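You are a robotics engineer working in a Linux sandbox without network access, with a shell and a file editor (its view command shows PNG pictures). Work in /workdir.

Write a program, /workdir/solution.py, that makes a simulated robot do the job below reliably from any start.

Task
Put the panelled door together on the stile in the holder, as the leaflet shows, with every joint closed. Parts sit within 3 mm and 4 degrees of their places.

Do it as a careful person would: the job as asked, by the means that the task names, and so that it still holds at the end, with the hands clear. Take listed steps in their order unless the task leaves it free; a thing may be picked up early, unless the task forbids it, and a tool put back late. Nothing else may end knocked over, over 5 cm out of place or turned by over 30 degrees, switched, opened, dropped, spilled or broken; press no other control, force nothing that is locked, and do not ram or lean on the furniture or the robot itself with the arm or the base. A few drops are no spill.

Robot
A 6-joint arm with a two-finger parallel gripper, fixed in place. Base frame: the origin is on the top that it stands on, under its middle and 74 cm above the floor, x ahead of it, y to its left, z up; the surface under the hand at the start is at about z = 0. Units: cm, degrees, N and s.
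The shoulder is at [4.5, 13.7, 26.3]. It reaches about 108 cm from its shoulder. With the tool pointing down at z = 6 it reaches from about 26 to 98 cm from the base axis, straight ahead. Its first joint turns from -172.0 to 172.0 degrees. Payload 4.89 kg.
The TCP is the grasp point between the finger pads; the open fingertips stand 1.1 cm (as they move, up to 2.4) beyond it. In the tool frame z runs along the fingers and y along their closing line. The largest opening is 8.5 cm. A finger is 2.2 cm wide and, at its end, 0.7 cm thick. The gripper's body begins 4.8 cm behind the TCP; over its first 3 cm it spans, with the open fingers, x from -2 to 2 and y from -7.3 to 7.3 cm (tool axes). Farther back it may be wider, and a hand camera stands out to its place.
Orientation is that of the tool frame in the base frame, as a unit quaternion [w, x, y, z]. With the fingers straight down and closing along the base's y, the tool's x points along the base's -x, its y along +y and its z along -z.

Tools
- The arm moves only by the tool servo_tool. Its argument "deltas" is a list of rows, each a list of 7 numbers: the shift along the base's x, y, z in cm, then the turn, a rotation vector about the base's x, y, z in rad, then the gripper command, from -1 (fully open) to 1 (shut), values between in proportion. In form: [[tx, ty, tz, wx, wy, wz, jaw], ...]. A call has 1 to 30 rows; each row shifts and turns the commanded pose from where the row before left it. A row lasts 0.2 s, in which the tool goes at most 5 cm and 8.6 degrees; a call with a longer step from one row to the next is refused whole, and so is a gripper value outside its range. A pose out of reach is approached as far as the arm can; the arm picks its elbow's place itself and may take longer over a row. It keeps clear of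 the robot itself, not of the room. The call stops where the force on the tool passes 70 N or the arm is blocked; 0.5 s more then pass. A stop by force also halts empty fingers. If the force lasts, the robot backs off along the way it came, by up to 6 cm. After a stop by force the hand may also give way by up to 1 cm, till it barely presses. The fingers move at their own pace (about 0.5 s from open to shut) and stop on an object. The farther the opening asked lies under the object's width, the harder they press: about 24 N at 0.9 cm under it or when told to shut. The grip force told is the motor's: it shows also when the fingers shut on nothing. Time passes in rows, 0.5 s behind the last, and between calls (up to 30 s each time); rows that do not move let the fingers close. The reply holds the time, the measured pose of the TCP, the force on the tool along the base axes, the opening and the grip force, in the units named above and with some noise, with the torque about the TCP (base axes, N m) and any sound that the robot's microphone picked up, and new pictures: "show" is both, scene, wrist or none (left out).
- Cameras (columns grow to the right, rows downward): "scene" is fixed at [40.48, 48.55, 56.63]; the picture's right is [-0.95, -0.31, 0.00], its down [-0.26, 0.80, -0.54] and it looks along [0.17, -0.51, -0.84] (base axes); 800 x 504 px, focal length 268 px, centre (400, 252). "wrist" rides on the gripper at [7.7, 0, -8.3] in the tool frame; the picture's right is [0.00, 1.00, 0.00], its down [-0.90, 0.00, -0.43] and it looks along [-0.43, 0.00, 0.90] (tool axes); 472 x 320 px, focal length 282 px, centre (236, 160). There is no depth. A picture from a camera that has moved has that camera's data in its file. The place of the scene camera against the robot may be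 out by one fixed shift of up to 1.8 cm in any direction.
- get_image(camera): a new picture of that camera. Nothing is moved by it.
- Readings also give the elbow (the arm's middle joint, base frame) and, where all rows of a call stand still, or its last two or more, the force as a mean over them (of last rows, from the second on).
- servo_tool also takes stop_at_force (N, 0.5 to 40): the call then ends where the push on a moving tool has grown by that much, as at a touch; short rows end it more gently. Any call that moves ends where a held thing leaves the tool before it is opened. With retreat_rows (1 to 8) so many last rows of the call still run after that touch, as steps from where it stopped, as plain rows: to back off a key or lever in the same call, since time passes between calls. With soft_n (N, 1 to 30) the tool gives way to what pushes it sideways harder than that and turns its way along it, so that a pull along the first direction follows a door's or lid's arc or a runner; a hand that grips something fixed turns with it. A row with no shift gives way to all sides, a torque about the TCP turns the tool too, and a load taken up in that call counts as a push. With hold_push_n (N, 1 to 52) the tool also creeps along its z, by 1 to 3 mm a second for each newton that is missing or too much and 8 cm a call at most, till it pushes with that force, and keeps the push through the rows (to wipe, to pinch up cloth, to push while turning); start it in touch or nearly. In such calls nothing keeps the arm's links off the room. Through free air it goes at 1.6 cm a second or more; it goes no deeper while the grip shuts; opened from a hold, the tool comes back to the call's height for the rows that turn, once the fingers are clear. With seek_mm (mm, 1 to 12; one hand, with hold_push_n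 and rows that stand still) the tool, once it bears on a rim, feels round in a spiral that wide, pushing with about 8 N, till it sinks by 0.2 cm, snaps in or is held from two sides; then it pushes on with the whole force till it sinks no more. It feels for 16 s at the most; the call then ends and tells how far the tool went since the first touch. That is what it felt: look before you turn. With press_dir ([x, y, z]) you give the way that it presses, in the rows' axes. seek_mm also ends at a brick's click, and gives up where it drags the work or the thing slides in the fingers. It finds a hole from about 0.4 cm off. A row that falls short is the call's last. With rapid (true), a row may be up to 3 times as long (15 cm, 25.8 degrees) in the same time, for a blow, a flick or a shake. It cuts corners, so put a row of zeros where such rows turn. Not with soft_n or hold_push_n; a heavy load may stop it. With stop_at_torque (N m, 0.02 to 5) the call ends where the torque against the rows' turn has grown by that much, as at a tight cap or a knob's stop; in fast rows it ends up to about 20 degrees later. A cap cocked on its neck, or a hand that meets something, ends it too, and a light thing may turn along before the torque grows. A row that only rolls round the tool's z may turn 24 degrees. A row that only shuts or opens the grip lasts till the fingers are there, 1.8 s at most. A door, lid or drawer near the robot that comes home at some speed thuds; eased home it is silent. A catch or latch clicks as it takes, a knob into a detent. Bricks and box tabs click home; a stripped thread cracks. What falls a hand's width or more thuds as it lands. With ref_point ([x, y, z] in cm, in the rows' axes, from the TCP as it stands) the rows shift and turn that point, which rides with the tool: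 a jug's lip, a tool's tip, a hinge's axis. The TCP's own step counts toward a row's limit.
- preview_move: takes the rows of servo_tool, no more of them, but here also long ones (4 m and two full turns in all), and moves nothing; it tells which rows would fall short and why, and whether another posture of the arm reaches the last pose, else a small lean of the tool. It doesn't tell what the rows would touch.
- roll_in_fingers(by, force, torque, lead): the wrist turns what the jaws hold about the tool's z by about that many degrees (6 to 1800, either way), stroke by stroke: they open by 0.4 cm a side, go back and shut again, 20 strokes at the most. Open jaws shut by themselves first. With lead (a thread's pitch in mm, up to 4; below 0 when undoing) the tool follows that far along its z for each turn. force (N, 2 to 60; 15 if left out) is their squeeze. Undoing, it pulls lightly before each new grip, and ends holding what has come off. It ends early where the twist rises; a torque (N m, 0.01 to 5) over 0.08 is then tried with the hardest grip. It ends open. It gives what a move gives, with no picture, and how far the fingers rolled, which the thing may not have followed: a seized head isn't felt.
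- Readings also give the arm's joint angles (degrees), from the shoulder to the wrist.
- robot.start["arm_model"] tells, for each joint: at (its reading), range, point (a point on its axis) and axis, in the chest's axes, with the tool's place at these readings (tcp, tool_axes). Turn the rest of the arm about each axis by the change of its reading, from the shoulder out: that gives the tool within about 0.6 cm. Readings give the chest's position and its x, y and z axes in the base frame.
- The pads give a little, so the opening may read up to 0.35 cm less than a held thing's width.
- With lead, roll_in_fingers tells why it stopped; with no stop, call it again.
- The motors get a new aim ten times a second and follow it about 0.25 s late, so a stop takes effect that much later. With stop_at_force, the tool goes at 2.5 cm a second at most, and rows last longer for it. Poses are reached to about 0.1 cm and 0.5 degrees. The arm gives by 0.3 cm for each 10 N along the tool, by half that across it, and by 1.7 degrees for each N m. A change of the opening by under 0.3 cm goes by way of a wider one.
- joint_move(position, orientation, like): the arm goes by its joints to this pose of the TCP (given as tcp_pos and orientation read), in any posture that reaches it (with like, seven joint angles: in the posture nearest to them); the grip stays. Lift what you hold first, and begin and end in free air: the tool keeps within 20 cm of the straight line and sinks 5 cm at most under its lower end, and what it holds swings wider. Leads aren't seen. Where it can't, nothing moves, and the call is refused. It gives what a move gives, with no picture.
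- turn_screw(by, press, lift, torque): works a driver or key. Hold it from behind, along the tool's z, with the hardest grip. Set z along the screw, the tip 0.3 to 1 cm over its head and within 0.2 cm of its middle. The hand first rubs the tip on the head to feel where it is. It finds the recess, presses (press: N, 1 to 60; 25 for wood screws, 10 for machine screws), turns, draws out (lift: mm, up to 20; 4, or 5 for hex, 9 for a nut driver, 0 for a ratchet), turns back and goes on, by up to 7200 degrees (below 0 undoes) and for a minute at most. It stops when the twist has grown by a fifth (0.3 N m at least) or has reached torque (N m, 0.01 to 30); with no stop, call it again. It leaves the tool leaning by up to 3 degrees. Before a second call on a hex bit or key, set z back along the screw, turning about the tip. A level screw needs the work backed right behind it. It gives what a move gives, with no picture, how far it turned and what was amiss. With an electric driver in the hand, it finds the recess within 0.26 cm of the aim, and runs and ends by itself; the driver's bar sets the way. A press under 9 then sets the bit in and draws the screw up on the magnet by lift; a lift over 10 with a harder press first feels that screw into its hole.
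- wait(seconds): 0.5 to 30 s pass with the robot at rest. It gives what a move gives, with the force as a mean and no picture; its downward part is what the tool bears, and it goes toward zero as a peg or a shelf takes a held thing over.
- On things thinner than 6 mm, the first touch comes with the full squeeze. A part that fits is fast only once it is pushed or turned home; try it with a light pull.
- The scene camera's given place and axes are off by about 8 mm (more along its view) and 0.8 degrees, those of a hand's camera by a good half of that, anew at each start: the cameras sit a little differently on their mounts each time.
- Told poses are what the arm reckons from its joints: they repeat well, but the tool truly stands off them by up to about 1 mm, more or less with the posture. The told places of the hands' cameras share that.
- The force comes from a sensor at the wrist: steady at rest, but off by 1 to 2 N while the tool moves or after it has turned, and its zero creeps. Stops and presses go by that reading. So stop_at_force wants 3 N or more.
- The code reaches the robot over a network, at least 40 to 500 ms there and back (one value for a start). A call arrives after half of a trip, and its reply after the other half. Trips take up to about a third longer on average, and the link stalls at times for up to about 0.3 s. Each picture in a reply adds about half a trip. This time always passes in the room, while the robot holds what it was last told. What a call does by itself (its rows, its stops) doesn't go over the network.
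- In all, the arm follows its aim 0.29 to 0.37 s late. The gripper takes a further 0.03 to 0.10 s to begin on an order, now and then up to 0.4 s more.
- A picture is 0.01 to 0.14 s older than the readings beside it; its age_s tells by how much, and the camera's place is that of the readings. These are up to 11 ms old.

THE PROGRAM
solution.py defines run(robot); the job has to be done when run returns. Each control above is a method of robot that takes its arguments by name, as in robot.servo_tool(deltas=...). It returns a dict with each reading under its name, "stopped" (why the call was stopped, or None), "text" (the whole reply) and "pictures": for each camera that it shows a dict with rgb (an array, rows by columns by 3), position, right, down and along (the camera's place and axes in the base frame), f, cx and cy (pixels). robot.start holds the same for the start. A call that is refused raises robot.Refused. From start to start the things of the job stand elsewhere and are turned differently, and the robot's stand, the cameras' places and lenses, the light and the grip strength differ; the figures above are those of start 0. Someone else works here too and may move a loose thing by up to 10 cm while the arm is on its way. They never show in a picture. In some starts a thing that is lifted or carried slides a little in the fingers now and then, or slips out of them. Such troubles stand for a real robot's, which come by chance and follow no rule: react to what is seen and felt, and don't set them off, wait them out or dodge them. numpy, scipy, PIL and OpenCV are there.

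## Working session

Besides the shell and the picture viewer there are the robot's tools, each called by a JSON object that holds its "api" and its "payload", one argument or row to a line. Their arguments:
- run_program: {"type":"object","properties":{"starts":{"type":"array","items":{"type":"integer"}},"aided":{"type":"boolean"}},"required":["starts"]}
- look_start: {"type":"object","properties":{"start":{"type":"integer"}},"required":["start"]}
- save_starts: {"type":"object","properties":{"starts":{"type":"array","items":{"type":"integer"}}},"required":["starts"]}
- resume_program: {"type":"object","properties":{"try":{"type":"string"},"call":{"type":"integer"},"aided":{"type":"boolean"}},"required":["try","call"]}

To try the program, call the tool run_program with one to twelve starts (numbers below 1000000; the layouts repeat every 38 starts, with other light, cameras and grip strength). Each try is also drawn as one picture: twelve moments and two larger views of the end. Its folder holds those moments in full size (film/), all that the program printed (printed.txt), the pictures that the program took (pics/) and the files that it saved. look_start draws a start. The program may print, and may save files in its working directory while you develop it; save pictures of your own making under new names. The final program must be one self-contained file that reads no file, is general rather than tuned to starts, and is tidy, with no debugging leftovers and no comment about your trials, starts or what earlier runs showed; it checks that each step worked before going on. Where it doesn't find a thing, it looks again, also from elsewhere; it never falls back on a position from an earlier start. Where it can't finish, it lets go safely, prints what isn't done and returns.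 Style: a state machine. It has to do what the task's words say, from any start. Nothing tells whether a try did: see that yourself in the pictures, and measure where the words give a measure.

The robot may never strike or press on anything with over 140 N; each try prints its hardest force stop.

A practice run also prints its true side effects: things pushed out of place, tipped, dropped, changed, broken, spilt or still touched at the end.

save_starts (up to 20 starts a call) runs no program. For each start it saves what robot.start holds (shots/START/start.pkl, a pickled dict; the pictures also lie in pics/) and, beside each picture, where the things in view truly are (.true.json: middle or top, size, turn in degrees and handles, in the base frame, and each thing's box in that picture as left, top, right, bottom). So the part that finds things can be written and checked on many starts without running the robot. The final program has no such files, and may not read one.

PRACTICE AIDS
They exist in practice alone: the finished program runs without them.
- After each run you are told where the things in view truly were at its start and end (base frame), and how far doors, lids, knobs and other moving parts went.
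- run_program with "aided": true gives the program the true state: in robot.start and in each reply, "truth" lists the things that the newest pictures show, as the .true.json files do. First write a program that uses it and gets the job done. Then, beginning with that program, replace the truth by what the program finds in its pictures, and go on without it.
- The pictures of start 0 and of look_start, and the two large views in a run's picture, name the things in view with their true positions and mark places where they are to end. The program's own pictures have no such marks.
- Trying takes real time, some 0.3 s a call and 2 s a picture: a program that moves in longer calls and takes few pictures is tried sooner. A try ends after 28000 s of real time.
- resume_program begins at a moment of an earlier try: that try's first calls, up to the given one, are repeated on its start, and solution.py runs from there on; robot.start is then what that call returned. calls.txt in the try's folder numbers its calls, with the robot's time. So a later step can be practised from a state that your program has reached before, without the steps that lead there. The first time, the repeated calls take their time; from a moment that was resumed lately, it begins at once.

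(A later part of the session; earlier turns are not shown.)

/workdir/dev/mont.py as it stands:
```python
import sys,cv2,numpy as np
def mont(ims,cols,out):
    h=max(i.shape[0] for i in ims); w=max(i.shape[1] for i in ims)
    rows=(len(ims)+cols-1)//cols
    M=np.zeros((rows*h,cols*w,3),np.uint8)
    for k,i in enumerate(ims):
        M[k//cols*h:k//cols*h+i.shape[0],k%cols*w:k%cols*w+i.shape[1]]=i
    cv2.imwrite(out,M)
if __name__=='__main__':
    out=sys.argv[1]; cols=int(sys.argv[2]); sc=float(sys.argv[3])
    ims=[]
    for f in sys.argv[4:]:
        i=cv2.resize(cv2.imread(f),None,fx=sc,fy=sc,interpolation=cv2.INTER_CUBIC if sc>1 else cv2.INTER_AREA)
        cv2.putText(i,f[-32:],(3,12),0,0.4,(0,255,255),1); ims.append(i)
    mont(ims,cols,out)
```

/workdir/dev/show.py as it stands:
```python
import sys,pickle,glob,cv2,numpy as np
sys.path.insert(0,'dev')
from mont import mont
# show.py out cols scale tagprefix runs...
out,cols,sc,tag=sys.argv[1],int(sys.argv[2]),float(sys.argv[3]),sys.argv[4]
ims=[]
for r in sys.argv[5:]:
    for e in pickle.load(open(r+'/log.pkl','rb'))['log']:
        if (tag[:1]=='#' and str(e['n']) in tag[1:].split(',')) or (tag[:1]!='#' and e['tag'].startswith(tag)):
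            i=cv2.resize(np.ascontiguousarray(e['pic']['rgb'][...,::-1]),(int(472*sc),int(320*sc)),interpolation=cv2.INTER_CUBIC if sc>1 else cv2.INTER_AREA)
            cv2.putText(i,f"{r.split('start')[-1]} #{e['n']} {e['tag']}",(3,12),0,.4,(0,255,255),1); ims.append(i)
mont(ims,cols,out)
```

```bash
cd /workdir && for s in 0 1; do echo "--- $s"; grep -vE 'look at|groove|mortise|panel .* panel|== (choose|join)|gripped|holder' runs/014_start$s/debug.txt | cut -c1-130; done
```

```text
--- 0
[10] calibrated 4 [47.26,12.13,-0.07] 0.7 1.0 [0.32,-0.12,0.05,0.01,0,-0.01]
[10] == survey 
[16] leaflet [80,10.41,-0.07] 0.24
[16] parts ('stile', [36.9, 22.9, 0.9]) ('rail', [63.2, 32.8, 0.9]) ('rail', [71.6, 47.8, 0.9]) ('rail', [69.5, 37.1, 0.9])
[34] == take middle rail 1.29 1.0 1.0 [0,-0.71,-0.71]
[37] last look 1.0 [-0.02,0.18,0,0,0,-0.13]
[42] before 0
[46] hold 0.99 6 [-0.08,0,0.26,0,0.25,-0.0]
[46]   true-mine(tool) [0.25,-0.02,0.15] -136.0 90
[49] hold 0.88 6 [-0.04,0,0.14,0,0.02,-0.0]
[49]   true-mine(tool) [0.27,-0.02,0.14] -136.0 90
[52] hold 0.6 6 [0.52,0,0.68,0,-2.84,-0.0]
[52]   true-mine(tool) [0.47,0.01,0.62] 45.0 0
[56] sink 1.45 off [0.23,0.03,2.01] [-0.03,-0.09,0.29] true [0.27,-0.11,1.27] 0
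[61] sink 1.45 off [0.22,0.14,2.02] [-0.19,-0.09,0.13] true [0.2,-0.04,1.27] 0
[66] sink 1.45 off [0.18,-0.22,1.99] [0.14,-0.23,0.12] true [0.2,-0.32,1.27] 2
[71] sink 1.45 off [0.21,0.26,2.03] [-0.1,-0.19,0.45] true [0.2,0.1,1.27] 1
[75] sink 1.45 off [0.21,-0.26,1.99] [0.04,-0.13,0.47] true [0.2,-0.32,1.27] 2
[80] sink 1.45 off [0.15,0.43,2.0] [-0.21,-0.32,0.23] true [0.2,0.24,1.27] 2
[85] sink 1.45 off [0.19,-0.48,2.03] [0.24,-0.46,0.1] true [0.2,-0.6,1.27] 3
[90] sink 1.45 off [0.19,0.54,2.0] [0.34,0.25,0.08] true [0.2,0.39,1.27] 3
[95] sink 1.45 off [0.22,-0.57,1.98] [0.1,-0.56,0.65] true [0.27,-0.67,1.27] 4
[100] sink 1.45 off [0.18,0.79,1.98] [0.48,-0.27,0.34] true [0.13,0.6,1.27] 5
[105] sink 1.45 off [0.17,-0.73,1.99] [-0.31,-0.09,0.24] true [0.2,-0.75,1.27] 5
[106] TROUBLE the rail does not find its way in
--- 1
[10] calibrated 4 [47.42,4.85,-0.16] 1.0 0.62 [-0.35,-0.15,0.51,0.01,-0.01,0.01]
[10] == survey 
[16] leaflet [86.73,6.86,-0.16] 0.2
[16] parts ('stile', [33.0, 6.9, 0.8]) ('stile', [48.8, -4.1, 1.8]) ('rail', [55.4, 29.6, 0.8]) ('rail', [73.8, 27.5, 0.8]) ('rail
[24] == take first stile 0.21 1.0 1.0 [0,0,-1.0]
[26] last look 1.0 [-0.08,0.06,0,0,0,-0.07]
[31] before 0
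[35] hold 0.62 4 [0.01,0,0.31,0,0.42,-0.0]
[35]   true-mine(tool) [-0.02,-0.02,-0.16] -132.0 0
[38] hold 0.83 4 [-0.01,0,0.26,0,0.51,-0.0]
[38]   true-mine(tool) [-0.02,-0.05,-0.14] -132.0 0
[40] hold 0.46 4 [-0.42,0,0.36,0,-0.21,-0.0]
[40]   true-mine(tool) [-0.08,-0.02,-0.11] -135.0 4
[45] wiped -9.28 off [-0.55,-0.02,2.38] [0.09,4.01,0.39] true [-0.47,-0.02,2.56] 4
[47] wall 0 off [0.16,0.05,1.87] [0.03,4.16,0.03] true [0.17,0.05,2.06] 4
[48] level 25.27 off [0.08,0.08,0.69] [0.18,0.62,-0.01] true [0.17,0.05,0.86] 1
[49] sink -1.0 off [0.07,0.08,0.02] [0.15,0.26,-0.01] true [0.17,0.05,0.16] 0
[65] == take middle rail 1.28 1.0 1.0 [0,-0.71,-0.71]
[67] last look 1.0 [-0.08,0.05,0,0,0,-0.07]
[72] before 0
[76] hold 0.52 6 [0.14,0,-0.36,0,-1.42,0.0]
[76]   true-mine(tool) [0.09,-0.11,-0.13] -133.0 90
[79] hold 0.5 6 [0.02,0,-0.41,0,1.6,0.0]
[79]   true-mine(tool) [0.13,-0.04,-0.17] -133.0 90
[82] hold 0.44 6 [0.32,0,-0.57,0,-4.96,-0.0]
[82]   true-mine(tool) [-0.02,0.03,-0.07] 45.0 0
[86] sink 1.45 off [0.18,0,1.39] [-0.03,0.01,0.05] true [0.2,0.13,1.46] 0
[90] sink 0.6 off [0,0.01,0.66] [-0.42,0.01,0.12] true [0.06,0.13,0.76] 0
[91] sink -1.2 off [0.03,0.04,0.11] [-0.56,0.07,0.1] true [0.06,0.13,0.16] 0
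[93] sink -1.2 off [0.03,0.01,0.11] [-0.63,-0.03,0.25] true [0.06,0.13,0.16] 1
[96] == take end rail by the short panel 8.09 1.0 1.0 [0,0.87,-0.5]
[99] last look 0.9 [0.03,0,0,0,0,-0.09]
[104] before 0
[108] hold 0.64 7 [0.06,0,-0.18,0,0.49,0.0]
[108]   true-mine(tool) [-0.23,-0.08,-0.05] -126.0 90
[111] hold 0.54 7 [0.08,0,-0.17,0,0.51,0.0]
[111]   true-mine(tool) [-0.18,-0.09,-0.04] -127.0 90
[114] hold 0.34 7 [-0.32,0,-0.23,0,-3.58,0.0]
[114]   true-mine(tool) [-0.17,0.01,-0.04] 45.0 180
[118] sink 1.45 off [0.2,-0.04,2.31] [0.34,-0.24,-0.29] true [0.18,-0.15,2.16] 180
[123] sink 1.45 off [0.17,0.15,1.47] [0.36,-0.29,-0.2] true [0.18,-0.01,1.36] 180
[127] sink 0.6 off [0.01,0.12,0.65] [0.8,-0.28,-0.17] true [0.04,-0.01,0.56] 179
[128] sink -1.2 off [0.05,0.11,0.31] [0.85,0.02,-0.17] true [0.04,-0.01,0.16] 179
[130] sink -1.2 off [0.06,0.08,0.3] [1.03,-0.02,-0.24] true [0.04,-0.01,0.16] 179
[133] == take end rail by the long panel 1.32 1.0 1.0 [0,0.71,-0.71]
[136] last look 1.0 [0.02,0.01,0,0,0,0.02]
[141] before 0
[145] hold 0.85 6 [-0.03,0,0.14,0,-0.25,-0.0]
[145]   true-mine(tool) [0.09,-0.07,-0.14] -167.0 90
[148] hold 0.83 6 [-0.04,0,0.14,0,-0.11,-0.0]
[148]   true-mine(tool) [0.09,-0.06,-0.14] -167.0 90
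[150] hold 0.17 6 [0.77,0,0.43,0,-14.28,0.0]
[150]   true-mine(tool) [-0.04,-0.05,-0.16] -135.0 0
[154] sink 1.45 off [-0.18,-0.03,2.08] [-0.31,0.27,0.26] true [-0.13,-0.16,2.16] 0
[159] sink 1.45 off [-0.11,0.07,2.08] [-0.55,0.29,0.27] true [-0.13,-0.02,2.16] 1
[164] sink 1.45 off [-0.14,-0.13,2.08] [-0.22,-0.01,-0.29] true [-0.06,-0.23,2.16] 1
[169] sink 1.45 off [-0.17,0.19,2.09] [-0.84,0.33,0.22] true [-0.13,0.12,2.16] 1
[174] sink 1.45 off [-0.15,-0.37,2.08] [-0.31,0.38,0.26] true [-0.13,-0.45,2.16] 0
[179] sink 1.45 off [-0.17,0.43,2.1] [-0.08,0.09,0.26] true [-0.2,0.33,2.16] 0
[184] sink 1.45 off [-0.14,-0.5,2.08] [-0.6,0.03,0.21] true [-0.13,-0.59,2.16] 1
[189] sink 1.45 off [-0.18,0.58,2.09] [-0.34,0.33,0.4] true [-0.2,0.47,2.16] 1
[194] sink 1.45 off [-0.14,-0.63,2.07] [-0.34,0.33,0.4] true [-0.13,-0.73,2.16] 1
[199] sink 1.45 off [-0.08,0.73,2.08] [-0.51,0.37,0.47] true [-0.06,0.61,2.16] 1
[204] sink 1.45 off [-0.13,-0.88,2.09] [-0.5,0.6,0.56] true [-0.13,-1.01,2.16] 1
[205] TROUBLE the rail does not find its way in
```

```bash
cd /workdir && for s in 2 7; do echo "--- $s"; grep -vE 'look at|groove|mortise|== (choose|join|surv)|gripped|holder|before|last look|hold |leaflet|parts' runs/014_start$s/debug.txt | cut -c1-110; done; grep -E 'look at stile|mortise' runs/014_start1/debug.txt; sed -n '47,53p' runs/014_start0/trace.txt | cut -c1-200; python3 dev/show.py view/a.png 3 1 '#46,52,76,114,150' runs/014_start0 runs/014_start1
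```

```text
--- 2
[14] calibrated 5 [47.05,-30.06,-0.1] 0.61 1.0 [-0.18,0.2,0.37,-0.01,0,0.01]
[22] panel long panel 0.7 0.0 0
[22] panel short panel 0.91 1.0 3
[24] panel long panel 0.87 0.94 3
[24] panel short panel 0.86 1.0 3
[38] == take middle rail 1.26 1.0 1.0 [0,0.71,-0.71]
[50]   true-mine(tool) [0.05,0.06,-0.09] 177.0 90
[53]   true-mine(tool) [-0.02,0.01,-0.11] 177.0 90
[55]   true-mine(tool) [0.01,-0.03,-0.15] 180.0 0
[59] sink 1.45 off [0.24,-0.03,2.03] [0.05,0.03,-0.01] true [0.28,-0.17,2.1] 0
[64] sink 1.45 off [0.25,0.13,1.45] [-0.03,0.11,0.02] true [0.18,0.03,1.5] 0
[68] sink 0.6 off [0.05,0.15,0.67] [-0.03,0.11,0.02] true [0.08,0.03,0.7] 0
[69] sink -1.2 off [0.06,0.06,0.04] [0.52,0.08,0.1] true [0.08,-0.07,0.1] 0
[72] == take end rail by the short panel 4.98 1.0 1.0 [0,-0.6,-0.8]
[83]   true-mine(tool) [0.06,0.04,-0.09] -171.0 90
[86]   true-mine(tool) [0.05,0.03,-0.11] -171.0 90
[89]   true-mine(tool) [0.12,-0.01,-0.12] 0.0 0
[93] sink 1.45 off [0.17,0.07,2.04] [0.26,0.1,0.12] true [0.18,0.21,2.1] 1
[98] sink 1.45 off [0.2,0.24,2.07] [0.11,0.1,0.12] true [0.18,0.41,2.1] 1
[103] sink 1.45 off [0.21,-0.11,2.05] [-0.07,0.08,0.04] true [0.18,0.11,2.1] 1
[107] sink 1.45 off [0.17,0.38,2.05] [0.26,0.1,0.12] true [0.18,0.61,2.1] 2
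[112] sink 1.45 off [0.18,-0.18,2.01] [0.26,0.1,0.12] true [0.18,0.01,2.1] 2
[116] sink 1.45 off [0.19,0.51,2.04] [0.19,0.03,0.14] true [0.18,0.71,2.1] 2
[121] sink 1.45 off [0.17,-0.37,2.02] [0.52,0.15,0.01] true [0.18,-0.19,2.1] 3
[126] sink 1.45 off [0.15,0.75,1.45] [0.16,0.62,-0.14] true [0.18,0.91,1.5] 3
[130] sink 0.6 off [-0.02,0.76,0.61] [0.16,0.62,-0.14] true [-0.02,1.01,0.7] 3
[131] sink -1.2 off [0.04,0.72,0.09] [-0.25,0.36,-0.14] true [0.08,1.01,0.2] 3
[133] sink -1.2 off [0.03,0.69,0.08] [-0.51,0.56,0.22] true [-0.02,1.01,0.2] 4
[136] == take end rail by the long panel 2.32 1.0 1.0 [0,-0.8,-0.6]
[147]   true-mine(tool) [0.06,-0.01,-0.08] 143.0 90
[150]   true-mine(tool) [0.05,0.01,-0.09] 143.0 90
[152]   true-mine(tool) [0.13,0.01,-0.01] 180.0 180
[156] sink 1.45 off [-0.22,-0.01,1.48] [-0.08,-0.04,-0.01] true [-0.22,0.15,1.4] 180
[160] sink 0.6 off [-0.05,-0.07,0.64] [-0.04,-0.14,0.14] true [-0.02,0.05,0.6] 180
[161] sink -1.2 off [-0.02,-0.08,0.16] [-0.8,-0.04,-0.01] true [-0.02,0.05,0.1] 180
[163] sink -1.2 off [-0.05,-0.06,0.14] [-0.62,-0.07,-0.08] true [-0.02,0.05,0.1] 180
[169] panel long panel 0.85 0.93 3
[169] panel short panel 0.89 1.0 3
[169] == take long panel 1.07 1.0 1.0 [0,0,-1.0]
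[179]   true-mine(tool) [0.19,-0.04,-0.15] -180.0 1
[182]   true-mine(tool) [0.16,-0.05,-0.1] -180.0 0
[184]   true-mine(tool) [0.12,0,-0.07] 180.0 1
[188] sink 13.2 off [0.04,-0.01,14.7] [0.12,-0.69,0.07] true [0.18,-0.06,14.75] 1
[193] sink 13.2 off [0.31,-0.03,14.79] [0,-0.11,0.07] true [0.48,-0.06,14.85] 0
[198] sink 13.2 off [-0.23,0.02,13.07] [0.34,-0.46,0.07] true [-0.02,0.04,13.15] 1
[199] sink 12.2 off [-0.27,0.03,12.2] [0.34,-0.46,0.07] true [-0.12,0.04,12.25] 1
[202] sink -0.88 off [-0.16,-0.01,0.54] [0.34,-0.46,0.07] true [-0.02,0.04,0.15] 1
[204] sink -0.88 off [-0.23,0,0.53] [0.46,-0.46,0.18] true [-0.12,0.04,0.15] 1
[205] TROUBLE the long panel does not go home
--- 7
[10] calibrated 4 [30,41.87,-0.12] 1.0 0.58 [0.36,0.09,-0.18,0,0,-0.01]
[18] panel long panel 0.74 0.0 0
[18] panel short panel 0.94 0.78 3
[20] panel long panel 0.87 0.93 3
[20] panel short panel 0.81 0.77 3
[24] == take first stile 0.71 1.0 1.0 [0,0,-1.0]
[35]   true-mine(tool) [0.2,-0.01,-0.12] 99.0 0
[38]   true-mine(tool) [0.16,-0.05,-0.14] 99.0 0
[41]   true-mine(tool) [0.2,0.02,-0.1] -90.0 4
[46] wiped -6.01 off [-0.54,0.01,2.41] [0.57,3.82,-0.04] true [-0.77,0.01,2.52] 4
[48] wall 0 off [0.45,0.01,1.71] [0.57,3.98,-0.04] true [0.23,0,1.82] 4
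[49] level 39.08 off [0.38,0.02,0.43] [0.41,-0.07,-0.12] true [0.23,0,0.52] 0
[50] sink -1.0 off [0.39,0.05,0.01] [0.16,0.18,-0.12] true [0.23,0,0.12] 0
[66] == take middle rail 1.25 1.0 1.0 [0,0.71,-0.71]
[77]   true-mine(tool) [0.2,0.02,0.03] -94.0 90
[80]   true-mine(tool) [0.26,-0.04,0.08] -94.0 90
[82]   true-mine(tool) [0.24,0.03,0.09] -90.0 0
[86] sink 1.45 off [0.17,0.01,1.44] [0,-0.17,0.23] true [0.1,-0.07,1.22] 0
[90] sink 0.6 off [0.01,-0.03,0.63] [0,-0.17,0.23] true [0,-0.17,0.42] 0
[91] sink -1.2 off [0.02,-0.08,0.28] [0.51,-0.13,0.12] true [0,-0.17,0.12] 0
[93] sink -1.2 off [0.03,-0.11,0.27] [0.72,-0.24,0.08] true [0,-0.17,0.12] 1
[96] == take end rail by the short panel 4.79 1.0 1.0 [0,0.71,-0.71]
[108]   true-mine(tool) [0.15,-0.01,-0.02] -90.0 90
[111]   true-mine(tool) [0.23,-0.03,-0.04] -90.0 90
[114]   true-mine(tool) [0.15,0.05,0.04] 90.0 180
[118] sink 1.45 off [0.22,0,1.53] [-0.05,-0.07,0.27] true [0.2,-0.13,1.42] 180
[122] sink 0.6 off [0.06,0.01,0.53] [-0.05,-0.07,0.27] true [0,-0.13,0.42] 180
[123] sink -1.2 off [0.07,-0.06,0.23] [0.46,-0.03,0.16] true [0.1,-0.13,0.12] 180
[125] sink -1.2 off [0.05,-0.11,0.18] [0.57,-0.11,-0.24] true [0,-0.23,0.12] 179
[127] sink -1.2 off [0.02,-0.02,0.14] [0.21,-0.04,-0.09] true [0,-0.13,0.12] 180
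[129] sink -1.2 off [0.07,-0.07,0.08] [0.31,-0.11,-0.24] true [0.1,-0.13,0.12] 180
[132] == take end rail by the long panel 1.14 1.0 1.0 [0,0.71,-0.71]
[143]   true-mine(tool) [0.25,-0.03,0.08] -83.0 90
[146]   true-mine(tool) [0.29,0,0.06] -83.0 90
[148]   true-mine(tool) [0.26,-0.05,0.14] -90.0 1
[152] sink 1.45 off [-0.23,-0.1,1.59] [0.18,0.17,-0.01] true [-0.3,-0.24,1.32] 1
[156] sink 0.6 off [-0.02,-0.11,1.59] [0.4,0.27,0.04] true [0,-0.24,1.32] 1
[161] sink 0.6 off [0.11,-0.13,0.65] [0.29,0.17,-0.01] true [0.1,-0.24,0.42] 1
[162] sink -1.2 off [0.04,-0.17,0.37] [0.7,0.06,-0.05] true [0,-0.24,0.12] 1
[164] sink -1.2 off [0.04,-0.21,0.36] [0.91,0.21,-0.11] true [0,-0.34,0.12] 1
[165] TROUBLE the rail does not go home
[22] look at stile 1.0 [0.04,-0.03,0,0,0,0.05]
[22] mortise 0.96 [-0.66,-0.75,0.0] 0.85
[24] look at stile 1.0 [0,0.03,0,0,0,0.01]
[55] look at stile 0.69 [0,0,0,0,0,-0.02]
47 t=104.2 servo 5 [] p=[68.71,37.95,4.53] F=[0.1,-1.0,-0.7] M=[0.09,0.02,0.04] g=4.0/23.6  true-mine(tool)=[0.26,-0.06,0.12] y-136.0 t90 z[2.0,4.0]
48 t=106.0 servo 4 [] p=[68.73,37.99,10.04] F=[0.9,-0.5,-0.9] M=[0.03,0.09,-0.04] g=4.0/23.9  true-mine(tool)=[0.27,-0.02,0.14] y-136.0 t90 z[7.5,9.5]
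49 get_image {'camera': 'wrist'}
50 t=113.7 servo 30 [] p=[48.21,13.72,16.23] F=[0.8,-4.2,2.7] M=[0.53,0.31,0.14] g=4.0/23.7  true-mine(tool)=[0.41,0.04,0.64] y62.0 t16 z[6.2,22.8]
51 t=116.1 servo 7 [] p=[43.76,10.83,16.53] F=[0.5,-4.9,3.6] M=[0.64,0.34,0.19] g=4.0/24.2  true-mine(tool)=[0.47,0.01,0.62] y45.0 t0 z[6.8,22.8]
52 get_image {'camera': 'wrist'}
53 t=118.2 servo 3 [] p=[43.77,10.82,14.49] F=[-0.1,-4.8,3.9] M=[0.71,0.34,0.26] g=4.0/24.3  true-mine(tool)=[0.45,0.01,0.59] y45.0 t0 z[4.8,20.8]
```

View /workdir/view/a.png

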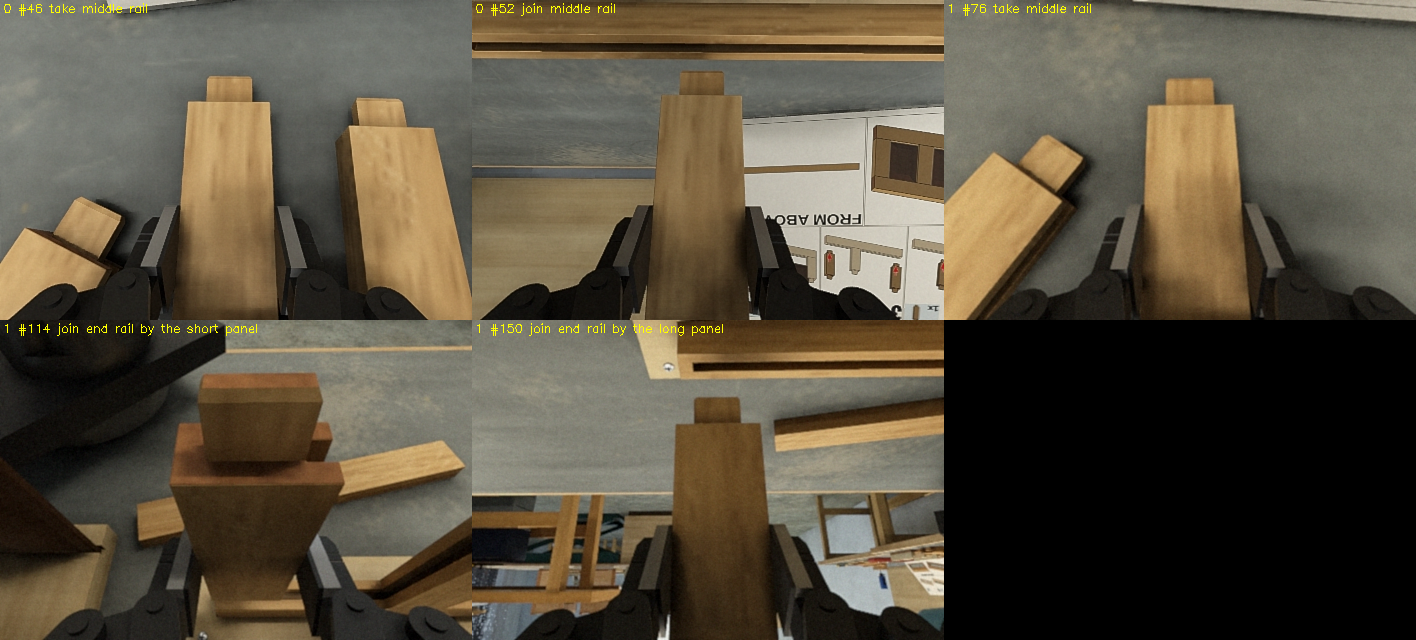

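```bash
cd /workdir && wc -l src/*.py dev/*.py && cat src/a_head.py src/b_parts.py src/c_kin.py
```

```text
   121 src/a_head.py
    89 src/b_parts.py
   184 src/c_kin.py
   114 src/d_arm.py
   164 src/e_vision.py
   123 src/f_find.py
    69 src/g_bench.py
   206 src/h_hand.py
   223 src/i_survey.py
   115 src/j_join.py
   134 src/k_job.py
    90 dev/base.py
    20 dev/dbg.py
    60 dev/dims.py
     8 dev/list.py
    15 dev/mont.py
    26 dev/rec.py
    12 dev/show.py
    53 dev/t_cal.py
    22 dev/t_cal2.py
    17 dev/t_fake.py
    38 dev/t_find.py
    10 dev/t_pan.py
    42 dev/t_plan.py
     9 dev/t_scene.py
    16 dev/t_self.py
    41 dev/t_self2.py
     8 dev/t_self3.py
    10 dev/t_stand.py
    26 dev/t_why.py
    18 dev/t_why2.py
    11 dev/truthutil.py
    32 dev/x_collect.py
    20 dev/x_force.py
     6 dev/x_prev.py
    49 dev/x_proto.py
     4 dev/x_run.py
  2205 total
"""Puts a panelled door together on the stile in the holder.

The order is the leaflet's: stile, twin-grooved rail, end rails, panels, closing stile.
Lengths are in cm, angles in degrees and forces in N; a pose is a 4 x 4 matrix in the base frame.
"""
import copy
import itertools
from dataclasses import dataclass, field

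import cv2
import numpy as np
from scipy.ndimage import gaussian_filter1d
from scipy.optimize import least_squares
from scipy.spatial.transform import Rotation


class Trouble(Exception):
    """A step did not work; the state machine decides what follows."""


# ---------------------------------------------------------------------------------------------
# Geometry
# ---------------------------------------------------------------------------------------------

EX, EY, UP = np.eye(3)


def unit(v):
    return np.asarray(v, float) / np.linalg.norm(v, axis=-1, keepdims=True)


def level(v):
    """The horizontal direction of a vector."""
    return unit([v[0], v[1], 0.0])


def heading(degrees):
    return np.array([np.cos(np.radians(degrees)), np.sin(np.radians(degrees)), 0.0])


def rotation(axis, degrees):
    """The rotation matrix (or matrices, for many angles) about an axis."""
    return Rotation.from_rotvec(np.multiply.outer(np.radians(degrees), unit(axis))).as_matrix()


def pose(axes=np.eye(3), place=(0, 0, 0)):
    result = np.eye(4)
    result[:3, :3], result[:3, 3] = axes, place
    return result


def axes_from(z, x):
    """Axes with the given z, and x as near to the given one as it can be."""
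    z = unit(z)
    x = unit(x - z * np.dot(x, z))
    return np.column_stack([x, np.cross(z, x), z])


def apply(frame, points):
    return np.asarray(points, float) @ frame[:3, :3].T + frame[:3, 3]


def inverse(frame):
    return pose(frame[:3, :3].T, -frame[:3, :3].T @ frame[:3, 3])


def shifted(frame, by):
    return pose(frame[:3, :3], frame[:3, 3] + by)


def turned(frame, axis, degrees, about):
    turn = rotation(axis, degrees)
    return pose(turn @ frame[:3, :3], about + turn @ (frame[:3, 3] - about))


def stepped(frame, step):
    """A pose after a shift and a turn about its own origin, both given in the base axes."""
    return pose(Rotation.from_rotvec(step[3:6]).as_matrix() @ frame[:3, :3], frame[:3, 3] + step[:3])


def step_between(start, end):
    turn = Rotation.from_matrix(end[:3, :3] @ start[:3, :3].T).as_rotvec()
    return np.r_[end[:3, 3] - start[:3, 3], turn]


@dataclass
class Box:
    pose: np.ndarray
    half: np.ndarray
    padding: float = 0.0

    def placed(self, frame):
        return Box(frame @ self.pose, self.half, self.padding)

    def distance(self, points):
        """Signed distance of points from the box."""
        outside = np.abs(apply(inverse(self.pose), points)) - self.half
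        return np.linalg.norm(np.maximum(outside, 0), axis=-1) + np.minimum(outside.max(-1), 0) - self.padding

    def hides(self, points, eye):
        """Which of the lines of sight from the eye to the points pass through the box."""
        to_box = inverse(self.pose)
        start = apply(to_box, eye)
        ray = apply(to_box, points) - start
        ray = np.where(np.abs(ray) < 1e-9, 1e-9, ray)
        a, b = (-self.half - start) / ray, (self.half - start) / ray
        enter, leave = np.minimum(a, b).max(-1), np.maximum(a, b).min(-1)
        return (enter < leave) & (leave > 0) & (enter < 0.995)

    def spheres(self):
        """Rows of (x, y, z, radius) that fill the box."""
        radius = self.half.min()
        spans = [np.linspace(-h, h, 1 + int(np.ceil(h - 1e-6))) for h in self.half - radius]
        centres = apply(self.pose, list(itertools.product(*spans)))
        return np.c_[centres, np.full(len(centres), radius)]


def box(centre, half, padding=0.0):
    return Box(pose(place=centre), np.array(half, float), padding)


# ---------------------------------------------------------------------------------------------
# The parts. In a part's own frame x runs along the stiles, y through the door and z up the rails.
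# ---------------------------------------------------------------------------------------------

GROOVE_DEPTH, MIDDLE_MORTISE, END_MORTISE = 0.8, 3.5, 15.5
EDGE = np.dtype([("point", float, 3), ("outward", float, 3), ("facing", float, 3), ("side", int)])


def outline(centre, u, v, hole=False, sides=(0, 1, 2, 3)):
    """Sample points on the sides (+u, -u, +v, -v) of a rectangle that faces along u x v.

    "outward" leads from the light side of an edge to its dark side: off a face, or into a hole.
    """
    result = []
    for side in sides:
        across, along = [(u, v), (-u, v), (v, u), (-v, u)][side]
        length = np.linalg.norm(along)
        reach = max(1 - 0.4 / length, 0.3)
        samples = np.zeros(int(np.clip(5 * length, 4, 36)), EDGE)
        samples["point"] = centre + across + np.outer(np.linspace(-reach, reach, len(samples)), along)
        samples["outward"] = unit(-across if hole else across)
        samples["facing"] = unit(np.cross(u, v))
        result.append(samples)
    return result


class Shape:
    """A rigid thing: the boxes that it fills and the edges by which it is recognised."""

    def __init__(self, name, boxes, sides, tone="light"):
        self.name, self.boxes, self.tone = name, boxes, tone
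        self.edges = np.concatenate(sides)
        self.edges["side"] = np.repeat(np.arange(len(sides)), [len(side) for side in sides])

    def at(self, frame):
        return [part.placed(frame) for part in self.boxes]


def rail_shape():
    sides = []
    for face in (1, -1):
        sides += outline(face * EY, 6 * UP, 2 * face * EX) + outline(2 * face * EX, face * EY, 6 * UP)
        for end in (1, -1):
            sides += outline(0.33 * face * EY + 7.2 * end * UP, 0.8 * end * UP, 1.2 * face * end * EX, sides=(0, 2, 3))
    return Shape("rail", [box([0, 0, 0], [2, 1, 6]), box([0, 0, 0], [1.2, 0.33, 8])], sides)


def stile_shape():
    sides = outline(EY, 2 * UP, 17.5 * EX) + outline(-EY, 17.5 * EX, 2 * UP)
    sides += outline(2 * UP, 17.5 * EX, EY) + outline(-2 * UP, EY, 17.5 * EX)
    sides += outline(2 * UP, 16.72 * EX, 0.36 * EY, hole=True)
    sides += outline((2 - GROOVE_DEPTH) * UP + MIDDLE_MORTISE * EX, 1.22 * EX, 0.36 * EY, hole=True, sides=(0, 1))
    return Shape("stile", [box([0, 0, 0], [17.5, 1, 2])], sides)


def panel_shape(name, half_width):
    """A panel is known by its outline: the near side of its upright edges, the far side of its top."""
    sides = []
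    for face in (1, -1):
        sides += outline(0.23 * face * EY + UP, 5.7 * UP, half_width * face * EX, sides=(2, 3))
        sides += outline(-0.25 * face * EY, 6.75 * UP, half_width * face * EX, sides=(0,))
    boxes = [box([0, 0, 0], [half_width, 0.2, 6.7]), box([0, 0, 0], [half_width - 2, 0.7, 4.7])]
    return Shape(name, boxes, sides, tone="reddish")


def finger_shape():
    """The dark pads of the open fingers, in the tool frame."""
    sides = []
    for side in (1, -1):
        sides += outline(np.array([0, 4.26 * side, -0.5]), 1.6 * UP, -1.1 * side * EX, True, (0, 2 + (side < 0)))
        sides += outline(np.array([0, 4.39 * side, -0.5]), 1.6 * UP, -1.1 * side * EX, True, (2 + (side > 0),))
    return Shape("fingers", [], sides)


RAIL, STILE, FINGERS = rail_shape(), stile_shape(), finger_shape()
LONG_PANEL, SHORT_PANEL = panel_shape("long panel", 8.2), panel_shape("short panel", 4.7)
PANEL_IN_RACK = 8.55
LEAFLET_PAGE = pose(rotation(EX, -27), [0, -2.9, 13.25])
LEAFLET = [Box(LEAFLET_PAGE, np.array([21.5, 1, 15.3])),
           Box(pose(rotation(EX, 12.5), [0, 6.7, 13.25]), np.array([21.5, 1, 14]))]
HOLDER_TOP, SEAT = 3.0, 3.2
HOLDER_RIM = outline(HOLDER_TOP * UP, 20 * EX, 3.6 * EY)
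HOLDER = Shape("holder", [box([0, 0, 1.5], [20, 3.6, 1.5])], HOLDER_RIM)
EMPTY_HOLDER = Shape("empty holder", HOLDER.boxes,
                     HOLDER_RIM + outline(HOLDER_TOP * UP, 17.55 * EX, 1.06 * EY, hole=True))
FILLED_HOLDER = Shape("holder with its stile", HOLDER.boxes + STILE.at(pose(place=SEAT * UP)),
                      HOLDER_RIM + outline((SEAT + 2) * UP, 16.72 * EX, 0.36 * EY, hole=True))


# ---------------------------------------------------------------------------------------------
# The arm's build, and paths that keep it clear
# ---------------------------------------------------------------------------------------------

FULL_GAP = 8.5
STRAIGHT_WRIST = 14
HAND_DOWN = np.diag([-1.0, 1.0, -1.0])
CAMERA_IN_TOOL = pose(axes_from([-0.43, 0, 0.903], EY), [7.7, 0, -8.25])
STAND = [box([0.5, -4, 5], [15, 18.5, 5]), box([4.5, 0, 18], [0, 0, 10.5], 9.2), box([-9.3, -17.5, 50], [0, 0, 50], 4.7)]


def fingertip(gap):
    """How far the fingertips stand beyond the TCP; they swing forward as they close."""
    return np.sqrt(5.75 ** 2 - (gap / 2 - 0.55) ** 2) - 3.3


def hand_spheres(gap):
    """Rows of (x, y, z, radius) in the tool frame that cover the hand and its camera."""
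    tip, inner = fingertip(gap), gap / 2
    rows = [(0, 0, -10.5, 4.8), (0, 0, -15, 4.8), (0, 0, -19, 4.7), (0, 0, -23, 4.7), (0, 0, -27.5, 4.7),
            (8.3, 0, -9.5, 3.4), (5, 0, -11.5, 2.2), (-4.5, 0, -12, 2.3)]
    for side in (-1, 1):
        rows += [(x, side * (inner + 0.37), tip - back, 0.4) for x in (-0.7, 0.7) for back in (0.4, 1.2)]
        rows += [(x, side * (inner + 0.7), tip - back, 0.7) for x in (-0.4, 0.4) for back in (2.4, 3.4)]
        rows += [(0, side * (inner + 1.7), tip - 5.3, 1.8), (0, side * (inner / 2 + 3.6), tip - 8, 2.0),
                 (0, side * 1.8, -7, 2.7)]
    return np.array(rows, float)


class Kinematics:
    """Closed-form kinematics of the six-joint arm with its elbow up; the fifth joint's sign is its posture."""

    def __init__(self, start):
        model = start["arm_model"]
        base, shoulder, _, elbow, wrist, _, flange = np.array(model["point"], float)
        across, link, along = (unit(model["axis"][i]) for i in (1, 5, 6))
        self.origin = base + start["chest position"]
        self.upper = np.linalg.norm(np.cross(elbow - shoulder, across))
        self.fore = np.linalg.norm(np.cross(wrist - elbow, across))
        self.link = np.dot(wrist - flange, link)
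        centre = np.array(model["point"][5]) - self.link * link
        self.offset = np.dot(centre - base, across)
        self.hand = np.dot(np.array(model["tcp"]) - centre, along)
        self.low, self.high = np.delete(np.array(model["range"], float), 2, axis=0).T + [[1.2], [-1.2]]
        self.low[2] = 14

    def chain(self, joints):
        """For rows of joint angles: tool poses, shoulder axes, elbows, forearm ends and wrist centres."""
        q = np.atleast_2d(joints).T
        swing = rotation(UP, q[0])
        pitch = swing @ rotation(EY, q[1] + q[2] - q[3])
        elbow = self.origin + swing @ rotation(EY, q[1]) @ UP * self.upper
        wrist = elbow + swing @ rotation(EY, q[1] + q[2]) @ UP * self.fore
        centre = wrist + swing @ EY * self.offset + pitch @ EX * self.link
        tools = np.tile(np.eye(4), (q.shape[1], 1, 1))
        tools[:, :3, :3] = pitch @ rotation(EX, 90 - q[4]) @ HAND_DOWN @ rotation(UP, q[5])
        tools[:, :3, 3] = centre + tools[:, :3, 2] * self.hand
        return tools, swing @ EY, elbow, wrist, centre

    def solve(self, tools, posture=1):
        """Rows of joint angles for tool poses; a pose out of reach gives NaN."""
        tools = np.asarray(tools).reshape(-1, 4, 4)
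        axes = tools[:, :3, :3]
        centre = tools[:, :3, 3] - axes[:, :, 2] * self.hand - self.origin
        radius = np.maximum(np.hypot(centre[:, 0], centre[:, 1]), self.offset)
        first = np.arctan2(centre[:, 1], centre[:, 0]) - np.arcsin(self.offset / radius)
        swing = rotation(UP, np.degrees(first))
        along = np.einsum("nji,nj->ni", swing, axes[:, :, 2])
        fifth = posture * np.arccos(np.clip(along[:, 1], -1, 1))
        pitch = np.arctan2(-posture * along[:, 0], -posture * along[:, 2])
        out = np.sqrt(radius ** 2 - self.offset ** 2) - self.link * np.cos(pitch)
        up = centre[:, 2] + self.link * np.sin(pitch)
        cosine = (out ** 2 + up ** 2 - self.upper ** 2 - self.fore ** 2) / (2 * self.upper * self.fore)
        third = np.arccos(np.clip(cosine, -1, 1))
        second = np.arctan2(out, up) - np.arctan2(self.fore * np.sin(third), self.upper + self.fore * np.cos(third))
        unrolled = swing @ rotation(EY, np.degrees(pitch)) @ rotation(EX, 90 - np.degrees(fifth)) @ HAND_DOWN
        roll = unrolled.transpose(0, 2, 1) @ axes
        sixth = np.arctan2(roll[:, 1, 0], roll[:, 0, 0])
        joints = np.degrees(np.c_[first, second, third, second + third - pitch, fifth, sixth])
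        joints = (joints - self.low) % 360 + self.low
        joints[(joints > self.high).any(1) | (np.abs(joints[:, 4]) < STRAIGHT_WRIST)] = np.nan
        return joints


class Planner:
    """Clearances and joint paths for one opening of the hand, one load and one set of obstacles."""

    def __init__(self, kinematics, obstacles, gap, load=()):
        self.kinematics = kinematics
        self.obstacles = obstacles
        self.spheres = np.vstack([hand_spheres(gap)] + [part.spheres() for part in load])

    def clearance(self, joints):
        """The least distance from anything, for rows of joint angles; very low where they are NaN."""
        joints = np.atleast_2d(joints)
        result = np.full(len(joints), -99.0)
        valid = ~np.isnan(joints[:, 0])
        if not valid.any():
            return result
        tools, across, elbow, wrist, centre = self.kinematics.chain(joints[valid])
        origin, offset = self.kinematics.origin, across * self.kinematics.offset
        hand = np.einsum("nij,kj->nki", tools[:, :3, :3], self.spheres[:, :3]) + tools[:, None, :3, 3]
        link = centre - wrist - offset
        knuckles = np.stack([wrist + offset * t for t in (-0.17, 0.15, 0.55)]
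                            + [wrist + offset + link * t for t in (-0.23, 0.15, 0.55)], 1)
        forearm = np.stack([elbow + (wrist - elbow) * t for t in np.linspace(0, 0.88, 8)], 1)
        upper = np.stack([origin + offset + (elbow - origin) * t for t in np.linspace(0, 1, 9)], 1)
        ends = np.concatenate([hand, knuckles], 1)
        end_radii = np.r_[self.spheres[:, 3], np.full(6, 4.7)]
        points = np.concatenate([ends, forearm, upper[:, 3:]], 1)
        radii = np.r_[end_radii, 8, np.full(7, 5.0), np.full(6, 7.5)]
        gaps = [(thing.distance(points) - radii).min(1) for thing in self.obstacles]
        gaps += [(thing.distance(ends) - end_radii).min(1) for thing in STAND]
        gaps.append((STAND[2].distance(np.concatenate([forearm, upper], 1)) - 7).min(1))
        for link, radius, count in ((upper, 8.9, ends.shape[1]), (forearm, 6.5, hand.shape[1])):
            apart = np.linalg.norm(ends[:, :count, None] - link[:, None], axis=-1).min(2)
            gaps.append((apart - end_radii[:count] - radius).min(1))
        gaps.append(np.einsum("ni,ni->n", centre - origin, np.cross(across, UP)) - 5)
        result[valid] = np.min(gaps, axis=0)
        return result

    def rate(self, tools, posture=1):
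        """Joint angles and clearances for tool poses."""
        joints = self.kinematics.solve(tools, posture)
        return joints, self.clearance(joints)

    def rate_strokes(self, tools, strokes, posture=1):
        """Like rate, with the least clearance on straight moves from each pose; tries the other posture if need be."""
        joints, least = self.rate(tools, posture)
        strokes = [np.broadcast_to(stroke, (len(tools), 3)) for stroke in strokes]
        for stroke in strokes:
            before = joints
            for share in (0.2, 0.5, 1.0):
                moved = tools.copy()
                moved[:, :3, 3] += share * stroke
                after = self.kinematics.solve(moved, posture)
                after[(least < -1) | (np.abs(after - before).max(1) > 45)] = np.nan
                before, least = after, np.minimum(least, self.clearance(after))
        tight = least < 0
        if posture > 0 and tight.any():
            joints[tight], least[tight] = self.rate_strokes(tools[tight], [stroke[tight] for stroke in strokes], -1)
        return joints, least

    def path(self, start, goal, margin=2.0):
        """Joint waypoints from start to goal, or None. Near its ends the path may be as tight as they are."""
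        tight = np.minimum(self.clearance([start, goal]) - 0.3, margin)

        def free(a, b):
            joints = np.linspace(a, b, 3 + int(np.abs(b - a).max() / 2))
            needed = np.min([room + 0.04 * np.abs(joints - end).max(1) for room, end in zip(tight, (start, goal))], 0)
            return (self.clearance(joints) >= np.minimum(needed, margin)).all()

        def raised(end):
            tool = self.kinematics.chain(end)[0][0]
            lifts = self.kinematics.solve([shifted(tool, UP * height) for height in (6, 14, 24)], np.sign(end[4]))
            return [end] + [lift for lift in lifts if np.abs(lift - end).max() < 90 and free(end, lift)]

        if free(start, goal):
            return [start, goal]
        pairs = list(itertools.product(raised(start), raised(goal)))
        random = np.random.default_rng(0)
        vias = start + (goal - start) * random.random((400, 6)) + random.normal(0, 20, (400, 6))
        vias = np.clip(vias, self.kinematics.low, self.kinematics.high)
        vias = vias[(self.clearance(vias) > margin) & (np.abs(vias[:, 4]) > STRAIGHT_WRIST)]
        routes = [[start, a, b, goal] for a, b in pairs]
        routes += [[start, a, via, b, goal] for via, (a, b) in zip(vias, itertools.cycle(pairs))]
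        routes.sort(key=lambda route: travel(route[:-1], route[1:]).sum())
        for route in routes:
            if all(free(a, b) for a, b in zip(route[1:-2], route[2:-1])):
                return route
        return None


def strain(joints):
    """A cost for rows of joint angles: the unusual posture and wrist joints near their ends count."""
    fifth, sixth = np.abs(joints[:, 4:]).T
    return 6 * (joints[:, 4] < 0) + np.maximum(fifth - 155, 0) / 3 + np.maximum(sixth - 165, 0)


def travel(a, b):
    """A measure of the way between joint angles, in which the large joints count most."""
    return np.linalg.norm((np.asarray(b) - a) * [1, 1, 0.8, 0.5, 0.5, 0.25], axis=-1)
```

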